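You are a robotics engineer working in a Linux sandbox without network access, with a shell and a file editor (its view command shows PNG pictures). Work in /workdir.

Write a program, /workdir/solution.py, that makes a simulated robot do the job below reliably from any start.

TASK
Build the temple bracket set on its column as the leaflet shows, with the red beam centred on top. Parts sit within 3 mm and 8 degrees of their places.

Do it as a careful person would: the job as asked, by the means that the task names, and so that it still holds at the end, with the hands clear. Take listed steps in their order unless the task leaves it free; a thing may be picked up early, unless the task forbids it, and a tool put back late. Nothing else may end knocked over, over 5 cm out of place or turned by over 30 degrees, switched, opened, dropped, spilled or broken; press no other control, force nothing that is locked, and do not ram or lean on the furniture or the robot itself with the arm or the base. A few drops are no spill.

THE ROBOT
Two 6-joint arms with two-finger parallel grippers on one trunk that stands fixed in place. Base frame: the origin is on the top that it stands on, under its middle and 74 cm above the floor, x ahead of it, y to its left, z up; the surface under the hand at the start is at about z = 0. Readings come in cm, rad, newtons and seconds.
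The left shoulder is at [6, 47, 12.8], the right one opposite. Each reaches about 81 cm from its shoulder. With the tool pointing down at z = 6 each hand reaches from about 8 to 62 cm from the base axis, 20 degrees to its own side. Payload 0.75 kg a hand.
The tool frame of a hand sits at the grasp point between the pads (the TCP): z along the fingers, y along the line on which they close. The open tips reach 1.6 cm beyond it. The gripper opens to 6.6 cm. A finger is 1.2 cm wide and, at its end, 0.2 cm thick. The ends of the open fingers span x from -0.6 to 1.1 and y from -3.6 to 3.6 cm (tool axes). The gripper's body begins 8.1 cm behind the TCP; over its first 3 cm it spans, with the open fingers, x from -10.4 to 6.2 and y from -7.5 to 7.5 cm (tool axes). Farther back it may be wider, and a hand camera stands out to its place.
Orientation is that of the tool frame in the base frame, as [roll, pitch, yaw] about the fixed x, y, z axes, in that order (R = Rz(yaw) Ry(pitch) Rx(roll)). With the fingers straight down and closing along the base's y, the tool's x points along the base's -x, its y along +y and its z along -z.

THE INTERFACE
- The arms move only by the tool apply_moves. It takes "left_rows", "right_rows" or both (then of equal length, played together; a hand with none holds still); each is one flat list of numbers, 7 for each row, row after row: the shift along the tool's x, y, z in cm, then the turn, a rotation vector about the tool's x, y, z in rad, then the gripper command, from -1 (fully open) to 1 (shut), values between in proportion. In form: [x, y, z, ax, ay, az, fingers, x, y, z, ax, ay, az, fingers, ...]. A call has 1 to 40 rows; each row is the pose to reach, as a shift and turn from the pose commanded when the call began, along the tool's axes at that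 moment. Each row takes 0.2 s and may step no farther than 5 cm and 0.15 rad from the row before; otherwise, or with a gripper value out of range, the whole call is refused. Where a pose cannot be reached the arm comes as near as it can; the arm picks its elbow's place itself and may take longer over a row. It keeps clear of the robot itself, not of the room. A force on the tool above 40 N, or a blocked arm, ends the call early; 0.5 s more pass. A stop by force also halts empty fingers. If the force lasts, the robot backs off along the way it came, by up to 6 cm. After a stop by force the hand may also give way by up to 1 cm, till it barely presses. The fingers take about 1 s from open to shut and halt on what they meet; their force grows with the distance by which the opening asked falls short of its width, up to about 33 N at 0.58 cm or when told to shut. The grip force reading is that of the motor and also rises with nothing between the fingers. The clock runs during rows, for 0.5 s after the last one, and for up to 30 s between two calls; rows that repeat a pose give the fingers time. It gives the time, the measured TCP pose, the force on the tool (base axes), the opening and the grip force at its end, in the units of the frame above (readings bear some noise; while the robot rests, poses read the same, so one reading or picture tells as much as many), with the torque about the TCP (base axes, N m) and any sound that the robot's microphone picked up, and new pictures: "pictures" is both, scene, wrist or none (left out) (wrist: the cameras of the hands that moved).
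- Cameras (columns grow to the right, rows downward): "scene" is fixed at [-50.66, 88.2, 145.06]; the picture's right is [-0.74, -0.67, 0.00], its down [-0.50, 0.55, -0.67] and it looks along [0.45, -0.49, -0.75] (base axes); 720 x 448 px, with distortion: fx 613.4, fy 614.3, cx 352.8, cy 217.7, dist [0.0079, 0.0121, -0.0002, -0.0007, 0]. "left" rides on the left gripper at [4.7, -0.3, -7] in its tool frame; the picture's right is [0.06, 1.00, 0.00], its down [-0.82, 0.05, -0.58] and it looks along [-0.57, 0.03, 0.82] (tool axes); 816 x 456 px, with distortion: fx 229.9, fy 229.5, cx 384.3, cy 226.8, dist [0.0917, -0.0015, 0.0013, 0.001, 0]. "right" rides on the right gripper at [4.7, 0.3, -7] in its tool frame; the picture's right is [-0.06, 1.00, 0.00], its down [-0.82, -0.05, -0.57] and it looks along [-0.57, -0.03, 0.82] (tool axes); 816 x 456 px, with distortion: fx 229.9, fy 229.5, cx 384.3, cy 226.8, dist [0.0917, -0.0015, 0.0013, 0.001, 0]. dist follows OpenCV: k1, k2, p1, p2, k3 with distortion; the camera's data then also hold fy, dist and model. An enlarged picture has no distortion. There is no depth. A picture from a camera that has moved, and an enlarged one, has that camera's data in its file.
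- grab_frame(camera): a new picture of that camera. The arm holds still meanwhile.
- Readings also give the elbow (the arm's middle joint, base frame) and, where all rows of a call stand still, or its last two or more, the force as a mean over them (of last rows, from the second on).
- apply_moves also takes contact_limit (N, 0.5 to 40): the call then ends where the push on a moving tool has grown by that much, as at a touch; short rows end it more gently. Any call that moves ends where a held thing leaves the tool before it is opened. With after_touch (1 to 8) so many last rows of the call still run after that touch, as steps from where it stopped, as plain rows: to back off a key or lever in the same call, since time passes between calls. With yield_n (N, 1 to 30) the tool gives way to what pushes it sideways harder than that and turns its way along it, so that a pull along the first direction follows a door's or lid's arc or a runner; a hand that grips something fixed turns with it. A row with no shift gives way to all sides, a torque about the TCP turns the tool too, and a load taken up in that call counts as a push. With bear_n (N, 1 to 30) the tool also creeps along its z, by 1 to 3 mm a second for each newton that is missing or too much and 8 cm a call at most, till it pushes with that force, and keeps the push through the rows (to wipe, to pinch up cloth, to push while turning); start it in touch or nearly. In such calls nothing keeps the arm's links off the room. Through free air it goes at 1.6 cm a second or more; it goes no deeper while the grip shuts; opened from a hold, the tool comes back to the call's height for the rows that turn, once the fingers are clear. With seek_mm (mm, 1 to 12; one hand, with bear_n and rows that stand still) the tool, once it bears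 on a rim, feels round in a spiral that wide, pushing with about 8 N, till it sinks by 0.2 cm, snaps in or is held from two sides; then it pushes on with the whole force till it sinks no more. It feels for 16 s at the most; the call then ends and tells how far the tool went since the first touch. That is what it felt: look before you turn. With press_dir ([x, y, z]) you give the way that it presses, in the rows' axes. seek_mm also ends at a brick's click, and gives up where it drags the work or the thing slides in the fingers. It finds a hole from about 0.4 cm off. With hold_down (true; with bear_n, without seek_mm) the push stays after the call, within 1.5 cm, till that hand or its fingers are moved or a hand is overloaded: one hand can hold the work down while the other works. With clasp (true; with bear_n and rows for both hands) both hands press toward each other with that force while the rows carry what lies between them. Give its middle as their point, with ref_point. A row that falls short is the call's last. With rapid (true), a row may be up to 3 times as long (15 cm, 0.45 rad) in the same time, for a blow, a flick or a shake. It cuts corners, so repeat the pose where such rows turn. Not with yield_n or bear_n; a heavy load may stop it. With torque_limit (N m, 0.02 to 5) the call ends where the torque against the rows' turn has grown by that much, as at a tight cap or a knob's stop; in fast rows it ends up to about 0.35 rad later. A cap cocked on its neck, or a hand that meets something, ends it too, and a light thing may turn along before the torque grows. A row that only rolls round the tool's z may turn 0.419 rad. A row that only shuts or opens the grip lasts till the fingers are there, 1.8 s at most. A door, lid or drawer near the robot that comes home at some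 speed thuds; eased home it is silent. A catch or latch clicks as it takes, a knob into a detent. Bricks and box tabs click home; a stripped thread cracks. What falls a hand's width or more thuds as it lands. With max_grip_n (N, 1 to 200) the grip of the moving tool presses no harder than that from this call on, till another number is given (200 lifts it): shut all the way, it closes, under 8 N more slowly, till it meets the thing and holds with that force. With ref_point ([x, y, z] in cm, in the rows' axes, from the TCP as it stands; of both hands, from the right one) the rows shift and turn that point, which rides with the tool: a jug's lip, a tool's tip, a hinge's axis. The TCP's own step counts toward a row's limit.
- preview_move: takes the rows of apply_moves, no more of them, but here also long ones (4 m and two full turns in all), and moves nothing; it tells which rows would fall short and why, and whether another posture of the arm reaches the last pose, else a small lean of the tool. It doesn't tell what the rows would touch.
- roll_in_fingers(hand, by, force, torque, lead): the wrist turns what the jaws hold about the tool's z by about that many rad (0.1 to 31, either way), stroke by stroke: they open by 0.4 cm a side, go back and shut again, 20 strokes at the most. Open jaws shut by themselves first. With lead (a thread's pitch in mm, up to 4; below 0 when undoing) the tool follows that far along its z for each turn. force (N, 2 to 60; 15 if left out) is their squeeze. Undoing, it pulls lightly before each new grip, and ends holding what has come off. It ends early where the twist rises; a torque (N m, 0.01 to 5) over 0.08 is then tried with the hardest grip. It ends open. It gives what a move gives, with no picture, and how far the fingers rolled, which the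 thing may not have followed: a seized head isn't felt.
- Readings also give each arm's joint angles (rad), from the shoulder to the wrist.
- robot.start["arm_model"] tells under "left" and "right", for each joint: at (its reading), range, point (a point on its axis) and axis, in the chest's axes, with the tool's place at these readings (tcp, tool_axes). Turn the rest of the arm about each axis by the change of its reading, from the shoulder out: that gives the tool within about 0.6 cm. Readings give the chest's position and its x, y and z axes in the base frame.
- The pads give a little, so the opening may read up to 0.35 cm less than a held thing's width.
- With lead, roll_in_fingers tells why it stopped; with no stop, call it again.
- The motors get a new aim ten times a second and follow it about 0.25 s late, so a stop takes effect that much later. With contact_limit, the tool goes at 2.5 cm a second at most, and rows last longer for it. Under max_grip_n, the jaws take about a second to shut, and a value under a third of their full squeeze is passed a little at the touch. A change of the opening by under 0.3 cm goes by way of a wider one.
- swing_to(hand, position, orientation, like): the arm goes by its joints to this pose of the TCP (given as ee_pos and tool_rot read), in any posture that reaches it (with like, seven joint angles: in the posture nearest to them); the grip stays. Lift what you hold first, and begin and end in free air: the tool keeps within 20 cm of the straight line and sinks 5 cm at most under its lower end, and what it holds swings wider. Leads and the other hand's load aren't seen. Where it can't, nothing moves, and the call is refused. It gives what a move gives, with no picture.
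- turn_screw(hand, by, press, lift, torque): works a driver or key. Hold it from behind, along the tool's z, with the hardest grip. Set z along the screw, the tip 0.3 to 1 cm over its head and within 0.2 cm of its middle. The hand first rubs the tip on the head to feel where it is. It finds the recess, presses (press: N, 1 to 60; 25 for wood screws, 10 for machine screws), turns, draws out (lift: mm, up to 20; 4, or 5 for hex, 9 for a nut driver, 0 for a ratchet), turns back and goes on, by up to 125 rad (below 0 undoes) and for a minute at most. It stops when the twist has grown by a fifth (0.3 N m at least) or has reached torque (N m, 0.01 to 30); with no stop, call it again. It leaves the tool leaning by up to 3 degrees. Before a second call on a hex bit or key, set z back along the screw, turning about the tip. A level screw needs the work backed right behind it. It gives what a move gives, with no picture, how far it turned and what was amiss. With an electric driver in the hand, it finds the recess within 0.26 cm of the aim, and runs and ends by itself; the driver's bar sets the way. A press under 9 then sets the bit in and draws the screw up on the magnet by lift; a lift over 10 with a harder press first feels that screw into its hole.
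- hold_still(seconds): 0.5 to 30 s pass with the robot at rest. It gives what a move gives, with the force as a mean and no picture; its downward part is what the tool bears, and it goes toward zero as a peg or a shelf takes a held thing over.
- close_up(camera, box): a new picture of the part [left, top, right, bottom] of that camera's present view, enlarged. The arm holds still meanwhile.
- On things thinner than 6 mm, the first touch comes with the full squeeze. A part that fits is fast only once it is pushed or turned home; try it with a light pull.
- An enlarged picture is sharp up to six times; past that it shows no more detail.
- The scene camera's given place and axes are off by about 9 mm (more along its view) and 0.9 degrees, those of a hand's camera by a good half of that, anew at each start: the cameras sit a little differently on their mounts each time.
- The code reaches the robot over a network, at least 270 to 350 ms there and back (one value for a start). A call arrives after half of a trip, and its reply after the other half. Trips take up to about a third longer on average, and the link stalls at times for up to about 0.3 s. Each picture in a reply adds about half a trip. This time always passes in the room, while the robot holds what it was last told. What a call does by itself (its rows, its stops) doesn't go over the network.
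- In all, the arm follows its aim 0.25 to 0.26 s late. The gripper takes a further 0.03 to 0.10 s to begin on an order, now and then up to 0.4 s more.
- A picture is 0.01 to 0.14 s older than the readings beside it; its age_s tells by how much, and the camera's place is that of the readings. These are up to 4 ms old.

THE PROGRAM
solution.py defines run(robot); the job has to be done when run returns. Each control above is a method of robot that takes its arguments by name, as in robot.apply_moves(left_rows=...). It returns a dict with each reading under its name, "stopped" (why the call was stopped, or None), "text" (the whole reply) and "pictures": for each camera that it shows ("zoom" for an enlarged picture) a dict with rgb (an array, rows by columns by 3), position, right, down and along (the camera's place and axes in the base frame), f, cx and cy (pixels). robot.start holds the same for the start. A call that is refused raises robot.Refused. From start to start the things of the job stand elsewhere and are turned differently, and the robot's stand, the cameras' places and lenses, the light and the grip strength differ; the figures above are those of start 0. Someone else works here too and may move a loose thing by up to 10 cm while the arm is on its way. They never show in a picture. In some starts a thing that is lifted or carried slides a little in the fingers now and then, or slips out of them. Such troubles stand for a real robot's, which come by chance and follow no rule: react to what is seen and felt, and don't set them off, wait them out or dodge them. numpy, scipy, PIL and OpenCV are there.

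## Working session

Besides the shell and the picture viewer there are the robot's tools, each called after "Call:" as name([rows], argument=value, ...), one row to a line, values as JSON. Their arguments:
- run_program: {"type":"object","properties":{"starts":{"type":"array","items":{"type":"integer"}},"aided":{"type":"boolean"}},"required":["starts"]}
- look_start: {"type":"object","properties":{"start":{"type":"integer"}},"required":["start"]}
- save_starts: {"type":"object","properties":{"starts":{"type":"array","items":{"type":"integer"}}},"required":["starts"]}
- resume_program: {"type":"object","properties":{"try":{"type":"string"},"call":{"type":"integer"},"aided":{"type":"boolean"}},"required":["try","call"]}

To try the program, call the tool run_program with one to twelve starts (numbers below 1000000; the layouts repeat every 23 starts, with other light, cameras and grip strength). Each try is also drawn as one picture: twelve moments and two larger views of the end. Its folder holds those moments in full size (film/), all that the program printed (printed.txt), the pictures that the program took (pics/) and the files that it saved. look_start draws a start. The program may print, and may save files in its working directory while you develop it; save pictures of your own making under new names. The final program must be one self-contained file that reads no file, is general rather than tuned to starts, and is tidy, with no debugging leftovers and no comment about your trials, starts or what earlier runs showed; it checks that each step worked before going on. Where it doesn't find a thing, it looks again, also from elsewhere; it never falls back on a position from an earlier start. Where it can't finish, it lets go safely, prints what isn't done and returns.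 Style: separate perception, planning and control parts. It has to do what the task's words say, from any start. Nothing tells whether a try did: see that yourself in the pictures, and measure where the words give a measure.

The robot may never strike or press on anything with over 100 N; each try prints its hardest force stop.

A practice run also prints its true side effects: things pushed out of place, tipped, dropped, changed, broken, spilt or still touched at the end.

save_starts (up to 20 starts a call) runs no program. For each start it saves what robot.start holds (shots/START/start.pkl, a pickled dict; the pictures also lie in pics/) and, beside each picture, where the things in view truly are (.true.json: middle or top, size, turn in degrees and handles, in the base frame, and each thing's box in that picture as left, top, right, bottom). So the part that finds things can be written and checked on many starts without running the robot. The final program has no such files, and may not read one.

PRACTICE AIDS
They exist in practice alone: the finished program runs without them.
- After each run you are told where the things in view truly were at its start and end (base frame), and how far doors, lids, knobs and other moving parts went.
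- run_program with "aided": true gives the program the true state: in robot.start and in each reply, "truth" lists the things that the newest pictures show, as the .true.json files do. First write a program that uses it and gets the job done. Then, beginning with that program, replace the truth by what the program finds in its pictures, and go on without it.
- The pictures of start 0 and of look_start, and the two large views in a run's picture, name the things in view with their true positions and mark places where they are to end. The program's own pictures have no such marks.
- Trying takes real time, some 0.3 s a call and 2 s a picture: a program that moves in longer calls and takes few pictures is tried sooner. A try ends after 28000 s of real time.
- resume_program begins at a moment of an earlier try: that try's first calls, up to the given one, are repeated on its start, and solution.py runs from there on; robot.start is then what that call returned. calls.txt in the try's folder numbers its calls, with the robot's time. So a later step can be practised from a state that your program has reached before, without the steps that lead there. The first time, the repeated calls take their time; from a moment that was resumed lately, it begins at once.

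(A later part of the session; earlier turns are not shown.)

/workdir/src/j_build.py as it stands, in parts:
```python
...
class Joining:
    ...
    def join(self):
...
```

Call:
run_program(starts=[178,109,108,124,126,133,134,169])

```text
start 178: the program ran to its end; ended at 1113 s after 856 calls; force stops 0; side effects: none; picture: runs/036_start178/film.png
truly, at the start (base frame, cm): stone-footed column middle [31.9, -6.3, 4.5], turned -33.0 degrees; large bearing block middle [54.4, 19.2, 1.8], turned 65.0 degrees; short reddish arm middle [19.6, 17.0, 1.6], turned -125.0 degrees; short black arm middle [27.4, 19.2, 1.6], turned -86.0 degrees; long reddish arm middle [20.1, -5.9, 1.6], turned 90.0 degrees; long black arm middle [37.7, 16.1, 1.6], turned 81.0 degrees; small bearing block middle [9.2, 2.7, 1.2], turned -46.0 degrees; small bearing block middle [17.1, -20.7, 1.2], turned -127.0 degrees; small bearing block middle [24.2, -20.0, 1.2], turned -111.0 degrees; small bearing block middle [11.5, -32.8, 1.2], turned -8.0 degrees; small bearing block middle [12.1, -7.6, 1.2], turned 23.0 degrees; small bearing block middle [23.0, -35.0, 1.2], turned -73.0 degrees; small bearing block middle [48.8, -42.0, 1.2], turned -75.0 degrees; eave beam middle [41.3, -32.9, 1.2], turned 84.0 degrees; leaflet middle [56.7, -12.6, 13.3], turned -89.0 degrees; leaf halo middle [34.8, 40.2, 6.6], turned 0.0 degrees
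truly, at the end (base frame, cm): stone-footed column middle [31.9, -6.3, 4.5], turned -33.0 degrees; large bearing block middle [31.9, -6.3, 9.6], turned 148.0 degrees; short reddish arm middle [32.0, -6.3, 11.4], turned 148.0 degrees; short black arm middle [32.0, -6.4, 11.4], turned 58.0 degrees; long reddish arm middle [32.0, -6.4, 15.3], turned 148.0 degrees; long black arm middle [32.0, -6.3, 15.3], turned -122.0 degrees; small bearing block middle [24.4, -1.5, 17.4], turned 147.0 degrees; small bearing block middle [27.5, -3.5, 13.5], turned 148.0 degrees; small bearing block middle [29.2, -10.9, 13.6], turned 58.0 degrees; small bearing block middle [39.6, -11.2, 17.4], turned 147.0 degrees; small bearing block middle [34.8, -1.8, 13.6], turned -122.0 degrees; small bearing block middle [32.1, -6.4, 17.4], turned -33.0 degrees; small bearing block middle [36.5, -9.2, 13.5], turned -32.0 degrees; eave beam middle [32.0, -6.3, 18.8], turned 147.0 degrees; plain panel middle [34.8, 44.8, 6.5], turned 0.0 degrees; leaf halo middle [34.8, 40.2, 6.6], turned 0.0 degrees

start 109: the program ran to its end; ended at 1025 s after 798 calls; force stops 0; side effects: none; picture: runs/036_start109/film.png
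truly, at the start (base frame, cm): stone-footed column middle [31.9, -6.3, 4.5], turned -33.0 degrees; large bearing block middle [54.4, 19.2, 1.8], turned 65.0 degrees; short reddish arm middle [19.6, 17.0, 1.6], turned -125.0 degrees; short black arm middle [27.4, 19.2, 1.6], turned -86.0 degrees; long reddish arm middle [20.1, -5.9, 1.6], turned 90.0 degrees; long black arm middle [37.7, 16.1, 1.6], turned 81.0 degrees; small bearing block middle [9.2, 2.7, 1.2], turned -46.0 degrees; small bearing block middle [17.1, -20.7, 1.2], turned -127.0 degrees; small bearing block middle [24.2, -20.0, 1.2], turned -111.0 degrees; small bearing block middle [11.5, -32.8, 1.2], turned -8.0 degrees; small bearing block middle [12.1, -7.6, 1.2], turned 23.0 degrees; small bearing block middle [23.0, -35.0, 1.2], turned -73.0 degrees; small bearing block middle [48.8, -42.0, 1.2], turned -75.0 degrees; eave beam middle [41.3, -32.9, 1.2], turned 84.0 degrees; leaflet middle [56.7, -12.6, 13.3], turned -89.0 degrees; leaf halo middle [34.8, 40.2, 6.6], turned 0.0 degrees
truly, at the end (base frame, cm): stone-footed column middle [31.9, -6.3, 4.5], turned -33.0 degrees; large bearing block middle [31.9, -6.3, 9.6], turned 147.0 degrees; short reddish arm middle [31.9, -6.3, 11.4], turned 147.0 degrees; short black arm middle [31.9, -6.3, 11.4], turned 58.0 degrees; long reddish arm middle [31.8, -6.3, 15.3], turned 147.0 degrees; long black arm middle [31.8, -6.3, 15.3], turned 58.0 degrees; small bearing block middle [27.4, -3.5, 13.5], turned -33.0 degrees; small bearing block middle [24.3, -1.4, 17.4], turned 147.0 degrees; small bearing block middle [29.0, -10.8, 13.6], turned 58.0 degrees; small bearing block middle [39.4, -11.1, 17.4], turned 147.0 degrees; small bearing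 block middle [34.7, -1.8, 13.6], turned 58.0 degrees; small bearing block middle [36.3, -9.2, 13.5], turned -33.0 degrees; small bearing block middle [31.9, -6.3, 17.4], turned 147.0 degrees; eave beam middle [32.0, -6.4, 18.8], turned 147.0 degrees; plain panel middle [34.8, 44.8, 6.5], turned 0.0 degrees; lattice panel middle [34.8, 49.2, 6.5], turned 0.0 degrees
Setback: the small block is not where it was
Setback: the small block does not show under the hand
Setback: the small block is not where it was

start 108: the program ran to its end; ended at 1061 s after 798 calls; force stops 0; side effects: none; picture: runs/036_start108/film.png
truly, at the start (base frame, cm): stone-footed column middle [32.9, -10.7, 4.5], turned -84.0 degrees; large bearing block middle [21.6, -15.8, 1.8], turned -66.0 degrees; short reddish arm middle [31.4, 14.8, 1.6], turned 6.0 degrees; short black arm middle [14.7, -7.6, 1.6], turned -178.0 degrees; long reddish arm middle [43.5, 9.6, 1.6], turned -88.0 degrees; long black arm middle [7.9, 16.5, 1.6], turned 59.0 degrees; small bearing block middle [38.1, -22.1, 1.2], turned -116.0 degrees; small bearing block middle [26.1, -41.5, 1.2], turned -42.0 degrees; small bearing block middle [40.7, -28.4, 1.2], turned 23.0 degrees; small bearing block middle [17.7, -34.5, 1.2], turned 73.0 degrees; small bearing block middle [22.5, -51.2, 1.2], turned -67.0 degrees; small bearing block middle [36.5, -45.9, 1.2], turned -94.0 degrees; small bearing block middle [45.6, -18.5, 1.2], turned 93.0 degrees; eave beam middle [35.0, -34.9, 1.2], turned -2.0 degrees; arch panel middle [34.8, 53.6, 6.5], turned 0.0 degrees; plain panel middle [34.8, 44.7, 6.5], turned 0.0 degrees
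truly, at the end (base frame, cm): stone-footed column middle [32.9, -10.7, 4.5], turned -84.0 degrees; large bearing block middle [32.9, -10.6, 9.6], turned 6.0 degrees; short reddish arm middle [32.9, -10.7, 11.4], turned 96.0 degrees; short black arm middle [33.0, -10.7, 11.4], turned 6.0 degrees; long reddish arm middle [32.9, -10.7, 15.3], turned -84.0 degrees; long black arm middle [32.8, -10.7, 15.3], turned 6.0 degrees; small bearing block middle [27.7, -11.3, 13.6], turned 6.0 degrees; small bearing block middle [32.9, -10.7, 17.4], turned -84.0 degrees; small bearing block middle [32.3, -5.4, 13.5], turned 96.0 degrees; small bearing block middle [31.9, -1.7, 17.4], turned -83.0 degrees; small bearing block middle [33.9, -19.6, 17.4], turned 96.0 degrees; small bearing block middle [33.5, -16.0, 13.5], turned -84.0 degrees; small bearing block middle [38.2, -10.1, 13.6], turned -174.0 degrees; eave beam middle [32.9, -10.8, 18.8], turned 96.0 degrees; plain panel middle [34.8, 44.7, 6.5], turned 0.0 degrees; lattice panel middle [34.8, 49.2, 6.5], turned 0.0 degrees
Setback: the right arm was stopped: stopped in row 1 (right hand): the held thing left the tool; the commanded pose is now the measured one
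Setback: the right arm was stopped: stopped in row 1 (right hand): the held thing left the tool; the commanded pose is now the measured one

start 124: the program ran to its end; ended at 1140 s after 852 calls; force stops 0; side effects: none; picture: runs/036_start124/film.png
truly, at the start (base frame, cm): stone-footed column middle [40.5, -1.3, 4.5], turned 6.0 degrees; large bearing block middle [32.1, -27.1, 1.8], turned 95.0 degrees; short reddish arm middle [17.6, -4.9, 1.6], turned -176.0 degrees; short black arm middle [23.0, 17.1, 1.6], turned -70.0 degrees; long reddish arm middle [38.2, 19.2, 1.6], turned 128.0 degrees; long black arm middle [61.0, 21.7, 1.6], turned -80.0 degrees; small bearing block middle [36.7, -11.7, 1.2], turned -95.0 degrees; small bearing block middle [42.2, -15.7, 1.2], turned 110.0 degrees; small bearing block middle [27.8, -42.1, 1.2], turned -96.0 degrees; small bearing block middle [30.3, -13.5, 1.2], turned 169.0 degrees; small bearing block middle [18.9, -14.9, 1.2], turned 50.0 degrees; small bearing block middle [25.5, -19.3, 1.2], turned -79.0 degrees; small bearing block middle [48.6, -40.3, 1.2], turned -36.0 degrees; eave beam middle [48.3, -23.9, 1.2], turned -88.0 degrees; leaf halo middle [39.8, 40.2, 6.6], turned 0.0 degrees; leaflet middle [64.1, -18.1, 13.3], turned -93.0 degrees
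truly, at the end (base frame, cm): stone-footed column middle [40.5, -1.3, 4.5], turned 6.0 degrees; large bearing block middle [40.5, -1.3, 9.6], turned -84.0 degrees; short reddish arm middle [40.5, -1.3, 11.4], turned 6.0 degrees; short black arm middle [40.5, -1.2, 11.4], turned -84.0 degrees; long reddish arm middle [40.4, -1.2, 15.3], turned -174.0 degrees; long black arm middle [40.5, -1.1, 15.3], turned -84.0 degrees; small bearing block middle [39.9, 4.0, 13.6], turned -84.0 degrees; small bearing block middle [41.0, -6.5, 13.6], turned 96.0 degrees; small bearing block middle [49.4, -0.3, 17.4], turned 6.0 degrees; small bearing block middle [45.7, -0.7, 13.5], turned -174.0 degrees; small bearing block middle [31.4, -2.0, 17.4], turned 6.0 degrees; small bearing block middle [40.4, -1.1, 17.4], turned 6.0 degrees; small bearing block middle [35.2, -1.7, 13.5], turned 6.0 degrees; eave beam middle [40.5, -1.1, 18.8], turned -174.0 degrees; plain panel middle [39.8, 44.7, 6.5], turned 0.0 degrees; leaf halo middle [39.8, 40.2, 6.6], turned 0.0 degrees
Setback: the left arm was stopped: stopped in row 2 (left hand): the held thing left the tool; the commanded pose is now the measured one
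Setback: the left arm was stopped: stopped in row 14 (left hand): the held thing left the tool; the commanded pose is now the measured one
Setback: the right arm was stopped: stopped in row 1 (right hand): the held thing left the tool; the commanded pose is now the measured one
Setback: the long reddish arm does not sit right

start 126: the program ran to its end; ended at 881 s after 664 calls; force stops 0; side effects: none; picture: runs/036_start126/film.png
truly, at the start (base frame, cm): stone-footed column middle [19.6, -7.1, 4.5], turned 7.0 degrees; large bearing block middle [24.4, 6.0, 1.8], turned 162.0 degrees; short reddish arm middle [8.2, 16.2, 1.6], turned 138.0 degrees; short black arm middle [25.2, 15.3, 1.6], turned -152.0 degrees; long reddish arm middle [37.2, 15.8, 1.6], turned 88.0 degrees; long black arm middle [46.4, 7.9, 1.6], turned -61.0 degrees; small bearing block middle [41.2, -41.9, 1.2], turned 134.0 degrees; small bearing block middle [44.7, -15.1, 1.2], turned -23.0 degrees; small bearing block middle [48.6, -47.6, 1.2], turned 91.0 degrees; small bearing block middle [33.0, -23.8, 1.2], turned -20.0 degrees; small bearing block middle [33.9, -29.6, 1.2], turned -34.0 degrees; small bearing block middle [21.6, -30.3, 1.2], turned 83.0 degrees; small bearing block middle [29.3, -54.0, 1.2], turned -36.0 degrees; eave beam middle [52.7, -35.7, 1.2], turned 173.0 degrees; lattice panel middle [39.8, 49.2, 6.5], turned 0.0 degrees; plain panel middle [39.8, 44.8, 6.5], turned 0.0 degrees
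truly, at the end (base frame, cm): stone-footed column middle [19.6, -7.1, 4.5], turned 7.0 degrees; large bearing block middle [19.6, -7.0, 9.6], turned -83.0 degrees; short reddish arm middle [19.6, -7.0, 11.4], turned -173.0 degrees; short black arm middle [19.6, -7.0, 11.4], turned 97.0 degrees; long reddish arm middle [19.6, -7.0, 15.3], turned 6.0 degrees; long black arm middle [19.6, -7.0, 15.3], turned -84.0 degrees; small bearing block middle [20.2, -12.2, 13.6], turned 97.0 degrees; small bearing block middle [24.9, -6.3, 13.5], turned -173.0 degrees; small bearing block middle [19.6, -7.0, 17.4], turned 7.0 degrees; small bearing block middle [19.0, -1.7, 13.5], turned 96.0 degrees; small bearing block middle [14.3, -7.6, 13.5], turned -173.0 degrees; small bearing block middle [28.5, -6.0, 17.4], turned -173.0 degrees; small bearing block middle [10.7, -8.0, 17.4], turned -173.0 degrees; eave beam middle [19.6, -7.0, 18.8], turned 7.0 degrees; plain panel middle [39.8, 44.8, 6.5], turned 0.0 degrees; lattice panel middle [39.8, 49.2, 6.5], turned 0.0 degrees
Setback: the left arm was stopped: stopped in row 4 (left hand): the held thing left the tool; the commanded pose is now the measured one

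start 133: the program ran to its end; ended at 863 s after 721 calls; force stops 0; side effects: none; picture: runs/036_start133/film.png
truly, at the start (base frame, cm): stone-footed column middle [41.4, -18.5, 4.5], turned -93.0 degrees; large bearing block middle [32.2, -2.1, 1.8], turned 174.0 degrees; short reddish arm middle [12.2, 7.4, 1.6], turned -173.0 degrees; short black arm middle [30.8, 16.2, 1.6], turned 90.0 degrees; long reddish arm middle [41.8, 21.5, 1.6], turned 90.0 degrees; long black arm middle [49.3, 13.0, 1.6], turned -93.0 degrees; small bearing block middle [17.1, -13.5, 1.2], turned -173.0 degrees; small bearing block middle [31.2, -29.0, 1.2], turned 56.0 degrees; small bearing block middle [22.0, 1.5, 1.2], turned -3.0 degrees; small bearing block middle [21.4, -29.5, 1.2], turned 126.0 degrees; small bearing block middle [45.2, -1.0, 1.2], turned -38.0 degrees; small bearing block middle [22.3, -42.3, 1.2], turned 54.0 degrees; small bearing block middle [38.0, -37.0, 1.2], turned 60.0 degrees; eave beam middle [46.8, -43.9, 1.2], turned -80.0 degrees; leaflet middle [63.8, -4.4, 13.3], turned -87.0 degrees; censer lid middle [28.3, 39.0, 1.5], turned -90.0 degrees
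truly, at the end (base frame, cm): stone-footed column middle [41.4, -18.5, 4.5], turned -93.0 degrees; large bearing block middle [41.4, -18.5, 9.6], turned -3.0 degrees; short reddish arm middle [41.4, -18.5, 11.4], turned -94.0 degrees; short black arm middle [41.4, -18.6, 11.4], turned -4.0 degrees; long reddish arm middle [41.4, -18.5, 15.3], turned 87.0 degrees; long black arm middle [41.4, -18.5, 15.3], turned 177.0 degrees; small bearing block middle [41.7, -13.2, 13.5], turned -94.0 degrees; small bearing block middle [36.1, -18.2, 13.6], turned 176.0 degrees; small bearing block middle [41.0, -23.8, 13.5], turned 86.0 degrees; small bearing block middle [41.9, -9.5, 17.4], turned -93.0 degrees; small bearing block middle [40.9, -27.5, 17.4], turned 87.0 degrees; small bearing block middle [41.4, -18.5, 17.4], turned -93.0 degrees; small bearing block middle [46.7, -18.9, 13.6], turned -4.0 degrees; eave beam middle [41.4, -18.5, 18.8], turned 87.0 degrees; plain panel middle [39.8, 44.8, 6.5], turned 0.0 degrees; lattice panel middle [39.8, 49.2, 6.5], turned 0.0 degrees

start 134: the program ran to its end; ended at 1031 s after 785 calls; force stops 0; side effects: none; picture: runs/036_start134/film.png
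truly, at the start (base frame, cm): stone-footed column middle [37.7, -17.3, 4.5], turned 81.0 degrees; large bearing block middle [21.4, 30.7, 1.8], turned -2.0 degrees; short reddish arm middle [28.5, 0.1, 1.6], turned -94.0 degrees; short black arm middle [15.6, 6.0, 1.6], turned -110.0 degrees; long reddish arm middle [42.4, 24.1, 1.6], turned -81.0 degrees; long black arm middle [49.5, 11.2, 1.6], turned 83.0 degrees; small bearing block middle [29.6, -34.0, 1.2], turned -70.0 degrees; small bearing block middle [43.9, -3.5, 1.2], turned -177.0 degrees; small bearing block middle [18.2, -15.0, 1.2], turned -102.0 degrees; small bearing block middle [21.1, -53.4, 1.2], turned 132.0 degrees; small bearing block middle [24.3, -11.1, 1.2], turned 13.0 degrees; small bearing block middle [26.7, -18.4, 1.2], turned 42.0 degrees; small bearing block middle [43.4, -30.3, 1.2], turned -72.0 degrees; eave beam middle [49.2, -27.1, 1.2], turned 83.0 degrees; lattice panel middle [39.8, 49.2, 6.5], turned 0.0 degrees; plain panel middle [39.8, 44.7, 6.5], turned 0.0 degrees
truly, at the end (base frame, cm): stone-footed column middle [37.7, -17.3, 4.5], turned 81.0 degrees; large bearing block middle [37.7, -17.3, 9.6], turned 82.0 degrees; short reddish arm middle [37.6, -17.3, 11.4], turned -99.0 degrees; short black arm middle [37.7, -17.3, 11.4], turned 172.0 degrees; long reddish arm middle [37.6, -17.2, 15.3], turned -98.0 degrees; long black arm middle [37.7, -17.3, 15.3], turned 172.0 degrees; small bearing block middle [36.8, -22.6, 13.5], turned -98.0 degrees; small bearing block middle [38.9, -8.4, 17.4], turned 82.0 degrees; small bearing block middle [37.6, -17.3, 17.4], turned -98.0 degrees; small bearing block middle [36.4, -26.2, 17.4], turned 82.0 degrees;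 small bearing block middle [38.4, -12.1, 13.5], turned 82.0 degrees; small bearing block middle [32.5, -16.5, 13.6], turned 172.0 degrees; small bearing block middle [42.9, -18.0, 13.6], turned -8.0 degrees; eave beam middle [37.6, -17.2, 18.8], turned 82.0 degrees; plain panel middle [39.8, 44.7, 6.5], turned 0.0 degrees; lattice panel middle [39.8, 49.2, 6.5], turned 0.0 degrees
Setback: the left arm was stopped: stopped in row 2 (left hand): the held thing left the tool; the commanded pose is now the measured one

start 169: the program ran to its end; ended at 989 s after 703 calls; force stops 0; side effects: none; picture: runs/036_start169/film.png
truly, at the start (base frame, cm): stone-footed column middle [41.3, -0.2, 4.5], turned -158.0 degrees; large bearing block middle [31.0, -13.8, 1.8], turned -67.0 degrees; short reddish arm middle [21.3, 0.9, 1.6], turned 107.0 degrees; short black arm middle [32.4, 19.8, 1.6], turned -83.0 degrees; long reddish arm middle [42.8, 19.0, 1.6], turned -111.0 degrees; long black arm middle [10.7, 22.3, 1.6], turned 149.0 degrees; small bearing block middle [19.1, -17.8, 1.2], turned -143.0 degrees; small bearing block middle [28.5, -40.9, 1.2], turned -47.0 degrees; small bearing block middle [43.6, -18.0, 1.2], turned -56.0 degrees; small bearing block middle [30.9, -28.8, 1.2], turned 57.0 degrees; small bearing block middle [17.8, -33.9, 1.2], turned 12.0 degrees; small bearing block middle [46.8, -52.5, 1.2], turned 115.0 degrees; small bearing block middle [20.9, -45.4, 1.2], turned -6.0 degrees; eave beam middle [49.8, -41.8, 1.2], turned -9.0 degrees; leaflet middle [64.2, -10.0, 13.3], turned -90.0 degrees; censer lid middle [28.3, 39.0, 1.5], turned -90.0 degrees
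truly, at the end (base frame, cm): stone-footed column middle [41.3, -0.2, 4.5], turned -158.0 degrees; large bearing block middle [41.3, -0.2, 9.6], turned 21.0 degrees; short reddish arm middle [41.4, -0.2, 11.4], turned 21.0 degrees; short black arm middle [41.4, -0.2, 11.4], turned 111.0 degrees; long reddish arm middle [41.5, -0.1, 15.3], turned 21.0 degrees; long black arm middle [41.4, -0.1, 15.3], turned -69.0 degrees; small bearing block middle [36.4, -2.1, 13.5], turned 21.0 degrees; small bearing block middle [43.4, -5.2, 13.6], turned -69.0 degrees; small bearing block middle [39.5, 4.7, 13.6], turned -69.0 degrees; small bearing block middle [49.9, 3.1, 17.4], turned 21.0 degrees; small bearing block middle [41.5, -0.1, 17.4], turned -159.0 degrees; small bearing block middle [46.3, 1.7, 13.5], turned -159.0 degrees; small bearing block middle [33.1, -3.4, 17.4], turned -159.0 degrees; eave beam middle [41.5, -0.2, 18.8], turned 21.0 degrees; plain panel middle [39.8, 44.7, 6.5], turned 0.0 degrees; lattice panel middle [39.8, 49.2, 6.5], turned 0.0 degrees
```

```bash
cd /workdir && python3 st.py 036 | cut -c1-420
```

```text
036_start108 L 1r+ 2l+ 3r [c141 SLIP] L T90 HO T41 sd 3r++ 4r+ 5r+ 6r+ 7r+ 8l+ 9r [c490 SLIP] L A26(0.97) T10 sd 9r++ 10r+ 11r+ 12r+ 13r+ END 1061.2 c798 cpu221
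036_start109 L5 1l+ 2l+ sd 3r+-++ 4r+ 5r+ [c339 moved] [c348 nosight] [c354 moved] L 6r+ 7r+ 8l+ sd 9r++ 10r+ 11r+ 12r+ 13r+ END 1025.3 c798 cpu202
036_start124 L 1r+ 2r+ [c122 SLIP] L 3l++ 4r+ 5r+ 6r+ 7r+ sd [c357 SLIP] L 8r [c382 SLIP] L T90 HO T45 sd 8r+ [c473 notright] 8r+ sd 9r+-++ 10r+ 11r+ 12r+ 13r+ END 1139.8 c852 cpu178
036_start126 L2 [c31 SLIP] L 1l+ 2r+ 3l++ 4r+ 5r+ 6r+ 7r+ 8r+ 9l++ 10r+ 11r+ 12r+ 13r+ END 880.6 c664 cpu133
036_start133 L 1r+ 2r+ 3r++ 4r+ 5r+ 6r+ 7r+ sd 8r+ sd 9r++ 10r+ 11r+ 12r+ 13r+ END 862.6 c721 cpu94
036_start134 L6 sd 1r+ 2r+ 3r++ 4r+ 5r+ 6r+ 7r+ sd 8r+ [c482 SLIP] L sd 9r++ 10r+ 11l+ 12r+ 13r+ END 1031.1 c785 cpu195
036_start169 L9 1r+ 2r+ 3l++ 4r+ 5r+ 6r+ 7r+ sd 8r+ 9l++ 10r+ sd 11l+ 12r+ 13r+ END 988.7 c703 cpu175
036_start178 L12 1l+ 2l+ sd 3r++ 4r+ 5r+ 6r+ 7r+ 8l+ sd 9r+-++ 10r+ 11l+ 12r-+ 13r+ END 1112.7 c856 cpu211
```

```bash
cd /workdir && ls shots/169 shots/169/pics; head -c 700 shots/169/pics/*scene.true.json; echo; sed -n 1,143p src/b_kit.py; for s in 124 169; do grep INSPECT runs/036_start$s/log.txt | cut -c1-80; done
```

```text
shots/169:
pics
start.pkl

shots/169/pics:
000_left.json
000_left.png
000_left.true.json
000_right.json
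000_right.png
000_right.true.json
000_scene.json
000_scene.png
000_scene.true.json
{"time_s": 0.0, "things": [{"name": "stone-footed column", "centre": [41.3, -0.2, 4.5], "size": [14.0, 10.4, 9.0], "yaw": -158.0, "tilt": 0, "foot_top_z": [0.0, 9.0], "box": [256, 206, 291, 244]}, {"name": "large bearing block", "centre": [31.0, -13.8, 1.8], "size": [5.7, 5.7, 3.5], "yaw": -67.0, "tilt": 0, "foot_top_z": [0.0, 3.5], "box": [329, 204, 350, 225]}, {"name": "short reddish arm", "centre": [21.3, 0.9, 1.6], "size": [13.6, 1.8, 3.2], "yaw": 107.0, "tilt": 0, "foot_top_z": [0.0, 3.3], "box": [334, 234, 351, 269]}, {"name": "short black arm", "centre": [32.4, 19.8, 1.6], "size": [13.6, 1.8, 3.2], "yaw": -83.0, "tilt": 0, "foot_top_z": [0.0, 3.3], "box": [252, 258, 284, 295]}, {"name
# ======================================================================
# The kit. A part's origin is the middle of its underside, and its x axis
# runs along its length or its channel.
# ======================================================================

COLUMN_TOP = 7.8
LARGE_FLOOR = 2.0
SMALL_FLOOR = 1.3
ARM_HEIGHT = 2.6
INNER_PEG = 5.34
OUTER_PEG = 9.04
FOOT = np.array([7.02, 5.22, 1.75])


def column_shape():
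    return Shape([
        Solid(cuboid((-FOOT[0], FOOT[0]), (-FOOT[1], FOOT[1]), (0, FOOT[2])), STONE),
        Solid(round_taper([(2.8, FOOT[2]), (3.2, 2.64), (2.95, 2.82)]), RED),
        Solid(round_taper([(2.42, 2.7), (2.42, 6.92), (2.12, COLUMN_TOP)]), RED),
        Solid(square_taper([(0.8, COLUMN_TOP), (0.8, 8.65), (0.7, 9.0)]), WOOD)])


def large_block_shape():
    ears = [Solid(cuboid((i * 0.96, i * 2.85), (j * 0.96, j * 2.85), (LARGE_FLOOR, 3.5)), WOOD)
            for i in (-1, 1) for j in (-1, 1)]
    levels = [(2.1, 0), (2.5, 0.63), (2.85, 1.37), (2.85, LARGE_FLOOR)]
    return Shape([Solid(square_taper(levels), WOOD)] + ears)


def small_block_shape():
    ears = [Solid(cuboid((-1.55, 1.55), (j * 0.96, j * 1.55), (SMALL_FLOOR, 2.3)), WOOD)
            for j in (-1, 1)]
    levels = [(1.18, 0), (1.55, 0.76), (1.55, SMALL_FLOOR)]
    return Shape([Solid(square_taper(levels), WOOD)] + ears)


def arm_shape(half_length, material, pegs):
    """Reddish arms are notched from above, black ones from below."""
    def rim(x, z, chamfer):
        narrow = 0.9 - abs(chamfer)
        return cuboid([x], (-narrow, narrow), [z]) + cuboid([x], (-0.9, 0.9), [z + chamfer])

    notch, chamfer = 0.95, 0.15
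    underside = [(notch, 0)] + [(half_length - back, z) for back, z in
                                [(3, 0), (1.85, 0.07), (0.9, 0.36), (0.3, 0.8), (0, 1.4)]]
    solids = [Solid(sum((rim(i * x, z, chamfer) + rim(i * x, ARM_HEIGHT, -chamfer)
                         for x, z in underside), []), material) for i in (-1, 1)]
    outer = (0, chamfer) if material == REDDISH else (ARM_HEIGHT, -chamfer)
    bridge = sum((rim(x, *outer) + rim(x, ARM_HEIGHT / 2, 0) for x in (-notch, notch)), [])
    peg = [(0.4, ARM_HEIGHT), (0.4, ARM_HEIGHT + 0.38), (0.28, ARM_HEIGHT + 0.6)]
    return Shape(solids + [Solid(bridge, material)] + [Solid(square_taper(peg, x), WOOD) for x in pegs])


def beam_shape():
    profile = [(0.77, 0), (0.895, 0.12), (0.895, 1.75), (0.64, 2.22), (0.28, 2.41)]
    return Shape([
        Solid([point for y, z in profile for point in cuboid(span, (-y, y), [z])], material)
        for span, material in [((-11.33, 11.33), RED), ((-12, -11.33), GOLD), ((11.33, 12), GOLD)]])


@dataclass(eq=False)
class Kind:
    name: str
    shape: Shape
    material: int
    period: float = np.pi  # the turn after which it looks the same
    falls: tuple = ((np.pi / 2, 0, 0),)  # the turns after which it lies still when it has fallen over


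COLUMN = Kind("column", column_shape(), RED, np.pi, ())
LARGE_BLOCK = Kind("large block", large_block_shape(), WOOD, np.pi / 2, ((np.pi, 0, 0), (np.pi / 2, 0, 0), (1, 0, 0)))
SMALL_BLOCK = Kind("small block", small_block_shape(), WOOD, np.pi,
                   ((np.pi, 0, 0), (np.pi / 2, 0, 0), (0, np.pi / 2, 0), (1.12, 0, 0), (0, 1.12, 0)))
SHORT_REDDISH = Kind("short reddish arm", arm_shape(6.8, REDDISH, (-INNER_PEG, INNER_PEG)), REDDISH)
SHORT_BLACK = Kind("short black arm", arm_shape(6.8, BLACK, (-INNER_PEG, INNER_PEG)), BLACK)
LONG_REDDISH = Kind("long reddish arm", arm_shape(10.6, REDDISH, (-OUTER_PEG, OUTER_PEG)), REDDISH)
LONG_BLACK = Kind("long black arm", arm_shape(10.0, BLACK, (0,)), BLACK)
BEAM = Kind("red beam", beam_shape(), RED)
KINDS = [COLUMN, BEAM, LONG_REDDISH, LONG_BLACK, LARGE_BLOCK, SHORT_REDDISH, SHORT_BLACK, SMALL_BLOCK]


class Part(Body):
    askew = False  # whether it leans on other things, so that the table tells nothing of its pose

    def __init__(self, kind, local, parent=None):
        super().__init__(kind.shape, local, parent)
        self.kind = kind

    @property
    def corners(self):
        return carry(self.pose, self.shape.corners)

    @property
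    def middle(self):
        return carry(self.pose, self.shape.middle)


def fallen(frame):
    return tilt_of(frame) > 0.8


def alike_poses(kind, frame):
    return [frame @ upright(0, 0, 0, turn) for turn in np.arange(0, 6.2, kind.period)]


def nearest_alike(kind, frame, other):
    return min(alike_poses(kind, frame), key=lambda alike: length(difference(alike, other)[3:]))


@dataclass(eq=False)
class Step:
    """One part of the leaflet. Steps refer to each other by their numbers; the column is 0."""
    kind: Kind
    place: np.ndarray  # in the column's frame
    base: int  # the step whose part it moves with
    entry: float  # height over its place at which it begins to engage
    across: tuple = ()  # steps whose channels or notches must take it
    along: tuple = ()  # steps between which it must be centred lengthwise


def leaflet_steps():
    short = COLUMN_TOP + LARGE_FLOOR
    lower = short + ARM_HEIGHT
    long = lower + SMALL_FLOOR
    upper = long + ARM_HEIGHT
    cross = np.pi / 2
    return [
        Step(COLUMN, np.eye(4), 0, 0),
        Step(LARGE_BLOCK, upright(0, 0, COLUMN_TOP, 0), 0, 1.2),
        Step(SHORT_REDDISH, upright(0, 0, short, 0), 1, 1.5),
        Step(SHORT_BLACK, upright(0, 0, short, cross), 1, ARM_HEIGHT, across=(1,)),
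        Step(SMALL_BLOCK, upright(0, INNER_PEG, lower, cross), 3, 0.6),
        Step(SMALL_BLOCK, upright(0, -INNER_PEG, lower, cross), 3, 0.6),
        Step(SMALL_BLOCK, upright(INNER_PEG, 0, lower, 0), 2, 0.6),
        Step(SMALL_BLOCK, upright(-INNER_PEG, 0, lower, 0), 2, 0.6),
        Step(LONG_REDDISH, upright(0, 0, long, 0), 1, 1.0, across=(6, 7), along=(4, 5)),
        Step(LONG_BLACK, upright(0, 0, long, cross), 1, ARM_HEIGHT, across=(4, 5), along=(2,)),
        Step(SMALL_BLOCK, upright(0, 0, upper, 0), 9, 0.6),
        Step(SMALL_BLOCK, upright(OUTER_PEG, 0, upper, 0), 8, 0.6),
        Step(SMALL_BLOCK, upright(-OUTER_PEG, 0, upper, 0), 8, 0.6),
        Step(BEAM, upright(0, 0, upper + SMALL_FLOOR, 0), 8, 1.0, across=(10, 11, 12), along=(0, 10))]


  90.6 c53 INSPECT 1 True [-0.04 -0.01 0.00|0.0 0.0 -0.2]
 149.9 c106 INSPECT 2 True [0.08 -0.05 -0.00|-0.0 0.0 0.1]
 266.1 c190 INSPECT 3 True [0.02 0.08 -0.00|-0.0 -0.0 0.1]
 312.5 c227 INSPECT 4 True [0.08 -0.01 0.01|-0.0 0.0 0.2]
 352.8 c262 INSPECT 5 True [0.06 0.19 -0.00|-0.0 0.0 -0.3]
 402.7 c305 INSPECT 6 True [-0.08 -0.04 0.01|-0.0 -0.0 -0.3]
 446.6 c340 INSPECT 7 True [-0.06 0.08 -0.01|-0.0 -0.0 -0.4]
 737.0 c526 INSPECT 8 True [-0.09 0.02 -0.00|-0.0 -0.0 0.1]
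 896.3 c652 INSPECT 9 True [0.10 0.01 -0.00|0.0 0.0 -0.3]
 955.8 c706 INSPECT 10 True [0.00 0.12 0.00|0.0 0.0 -0.1]
1017.1 c753 INSPECT 11 True [-0.03 0.05 -0.02|-0.0 -0.0 0.1]
1065.3 c795 INSPECT 12 True [-0.10 0.18 -0.03|-0.0 -0.0 0.6]
1132.3 c851 INSPECT 13 True [0.07 0.10 0.00|0.0 0.0 -0.2]
 153.6 c81 INSPECT 1 True [-0.06 -0.02 0.00|0.0 -0.0 -0.0]
 209.0 c124 INSPECT 2 True [-0.03 -0.11 -0.00|0.0 0.0 0.8]
 285.4 c183 INSPECT 3 True [-0.01 0.05 -0.00|-0.0 0.0 -1.0]
 343.1 c229 INSPECT 4 True [0.07 0.07 0.02|0.0 -0.0 0.3]
 395.4 c274 INSPECT 5 True [-0.02 0.13 0.01|0.0 -0.0 -0.5]
 446.7 c317 INSPECT 6 True [-0.10 -0.01 0.03|-0.0 -0.0 0.1]
 495.9 c354 INSPECT 7 True [-0.11 0.03 -0.02|0.0 0.0 0.1]
 601.0 c424 INSPECT 8 True [0.07 0.01 -0.00|0.0 -0.0 0.3]
 704.9 c505 INSPECT 9 True [0.02 -0.01 -0.00|-0.0 0.0 -0.2]
 763.0 c545 INSPECT 10 True [0.02 0.12 -0.01|0.0 0.0 -0.4]
 875.1 c619 INSPECT 11 True [0.05 0.05 0.04|-0.0 -0.0 0.3]
 933.2 c662 INSPECT 12 True [0.10 0.22 -0.05|0.0 0.0 0.1]
 981.0 c702 INSPECT 13 True [0.07 -0.02 -0.01|-0.0 0.0 -0.7]
```

```bash
cd /workdir && ls runs/036_start169/ runs/036_start169/film | head -40; ls runs/036_start169/pics | tail -3; cat runs/036_start169/printed.txt | head
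```

```text
runs/036_start169/:
calls.txt
dev.pkl
film
film.png
log.txt
pics
printed.txt
solution.py

runs/036_start169/film:
00_0s.png
01_45s.png
02_92s.png
03_117s.png
04_163s.png
05_232s.png
06_327s.png
07_450s.png
08_627s.png
09_734s.png
10_864s.png
11_989s.png
755_zoom.png
756_zoom.json
756_zoom.png
```

```bash
cd /workdir && cat > acc.py <<'E'
"""acc.py: lines 'start cx cy yaw : x y x y ...' on stdin -> offsets (mm) from the nearest nominal place, in the column's axes"""
import sys,numpy as np
N=np.array([(0,0),(5.34,0),(-5.34,0),(0,5.34),(0,-5.34),(9.04,0),(-9.04,0)])
A=[]
for l in sys.stdin:
    a,b=l.split(':');s,cx,cy,yaw=map(float,a.split());P=np.array(b.split(),float).reshape(-1,2)-(cx,cy);t=np.radians(yaw)
    P=P@np.array([[np.cos(t),-np.sin(t)],[np.sin(t),np.cos(t)]])
    k=np.linalg.norm(P[:,None]-N,axis=2).argmin(1);D=10*(P-N[k]);A+=[(kk,*d) for kk,d in zip(k,D)]
    print(int(s),'max %.1f'%np.linalg.norm(D,axis=1).max(),' '.join('%d(%.1f %.1f)'%(kk,*d) for kk,d in zip(k,D)))
A=np.array(A)
for k in range(7):
    if (A[:,0]==k).any(): print(k,A[A[:,0]==k,1:].mean(0).round(2),A[A[:,0]==k,1:].std(0).round(2))
E
python3 acc.py <<'E'
147 40.5 -1.3 6: 40.5 -1.3 40.4 -1.2 40.4 -1.2 31.5 -2.1 49.4 -0.3 40.6 -1.2
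188 40.2 -15.6 -106: 40.3 -15.6 40.4 -15.7 40.4 -15.6 42.8 -7.0 37.9 -24.3 40.3 -15.6
192 41.3 -0.2 -158: 41.4 -0.3 41.4 -0.3 41.3 -0.3 33.0 -3.6 49.7 3.0 41.4 -0.2
165 40.2 -15.6 -106: 40.2 -15.6 40.2 -15.6 40.2 -15.5 42.7 -6.9 37.7 -24.2 40.2 -15.6
56 38.3 -16.5 -54: 38.3 -16.5 38.4 -16.5 38.4 -16.5 43.7 -23.8 33.0 -9.3 38.3 -16.5
178 31.9 -6.3 -33: 31.9 -6.3 32.0 -6.4 32.1 -6.4 24.4 -1.5 39.6 -11.2 32.0 -6.3
109 31.9 -6.3 -33: 31.9 -6.3 31.8 -6.3 31.9 -6.3 24.3 -1.4 39.4 -11.1 32.0 -6.4
108 32.9 -10.7 -84: 32.9 -10.6 32.9 -10.7 32.9 -10.7 31.9 -1.7 33.9 -19.6 32.9 -10.8
124 40.5 -1.3 6: 40.5 -1.3 40.4 -1.2 40.4 -1.1 49.4 -0.3 31.4 -2.0 40.5 -1.1
126 19.6 -7.1 7: 19.6 -7.0 19.6 -7.0 19.6 -7.0 28.5 -6.0 10.7 -8.0 19.6 -7.0
133 41.4 -18.5 -93: 41.4 -18.5 41.4 -18.5 41.4 -18.5 41.9 -9.5 40.9 -27.5 41.4 -18.5
134 37.7 -17.3 81: 37.7 -17.3 37.6 -17.2 37.6 -17.3 38.9 -8.4 36.4 -26.2 37.6 -17.2
169 41.3 -0.2 -158: 41.3 -0.2 41.5 -0.1 41.5 -0.1 49.9 3.1 33.1 -3.4 41.5 -0.2
E
```

```text
147 max 1.5 0(0.0 0.0) 0(-0.9 1.1) 0(-0.9 1.1) 6(0.1 1.5) 5(-0.8 0.6) 0(1.1 0.9)
188 max 2.2 0(-0.3 1.0) 0(0.4 2.2) 0(-0.6 1.9) 6(0.6 1.3) 5(-0.4 1.9) 0(-0.3 1.0)
192 max 1.9 0(-0.6 1.3) 0(-0.6 1.3) 0(0.4 0.9) 5(-0.7 0.4) 6(0.5 1.8) 0(-0.9 0.4)
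165 max 1.0 0(0.0 0.0) 0(0.0 0.0) 0(-1.0 -0.3) 6(-0.1 0.1) 5(-0.8 -0.3) 0(0.0 0.0)
56 max 1.1 0(0.0 0.0) 0(0.6 0.8) 0(0.6 0.8) 5(0.4 0.8) 6(1.0 -0.6) 0(0.0 0.0)
178 max 2.2 0(0.0 0.0) 0(1.4 -0.3) 0(2.2 0.3) 6(1.4 -0.6) 5(0.9 0.8) 0(0.8 0.5)
109 max 1.5 0(0.0 0.0) 0(-0.8 -0.5) 0(0.0 0.0) 6(-0.0 -0.3) 5(-1.4 0.6) 0(1.4 -0.3)
108 max 1.1 0(-1.0 0.1) 0(0.0 0.0) 0(0.0 0.0) 6(-0.2 -0.5) 5(-0.8 0.6) 0(1.0 -0.1)
124 max 2.7 0(0.0 0.0) 0(-0.9 1.1) 0(-0.8 2.1) 5(-0.8 0.6) 6(-0.8 2.6) 0(0.2 2.0)
126 max 2.1 0(0.1 1.0) 0(0.1 1.0) 0(0.1 1.0) 5(-0.7 0.1) 6(1.0 1.9) 0(0.1 1.0)
133 max 0.4 0(0.0 0.0) 0(0.0 0.0) 0(0.0 0.0) 6(0.3 0.3) 5(-0.3 -0.3) 0(0.0 0.0)
134 max 2.2 0(0.0 0.0) 0(0.8 1.1) 0(-0.2 1.0) 5(-0.6 2.1) 6(0.5 -1.1) 0(0.8 1.1)
169 max 2.6 0(0.0 0.0) 0(-2.2 -0.2) 0(-2.2 -0.2) 6(-1.7 1.6) 5(-2.4 -1.0) 0(-1.9 0.7)
0 [-0.07  0.52] [0.82 0.68]
5 [-0.66  0.53] [0.75 0.81]
6 [0.18 0.61] [0.78 1.15]
```

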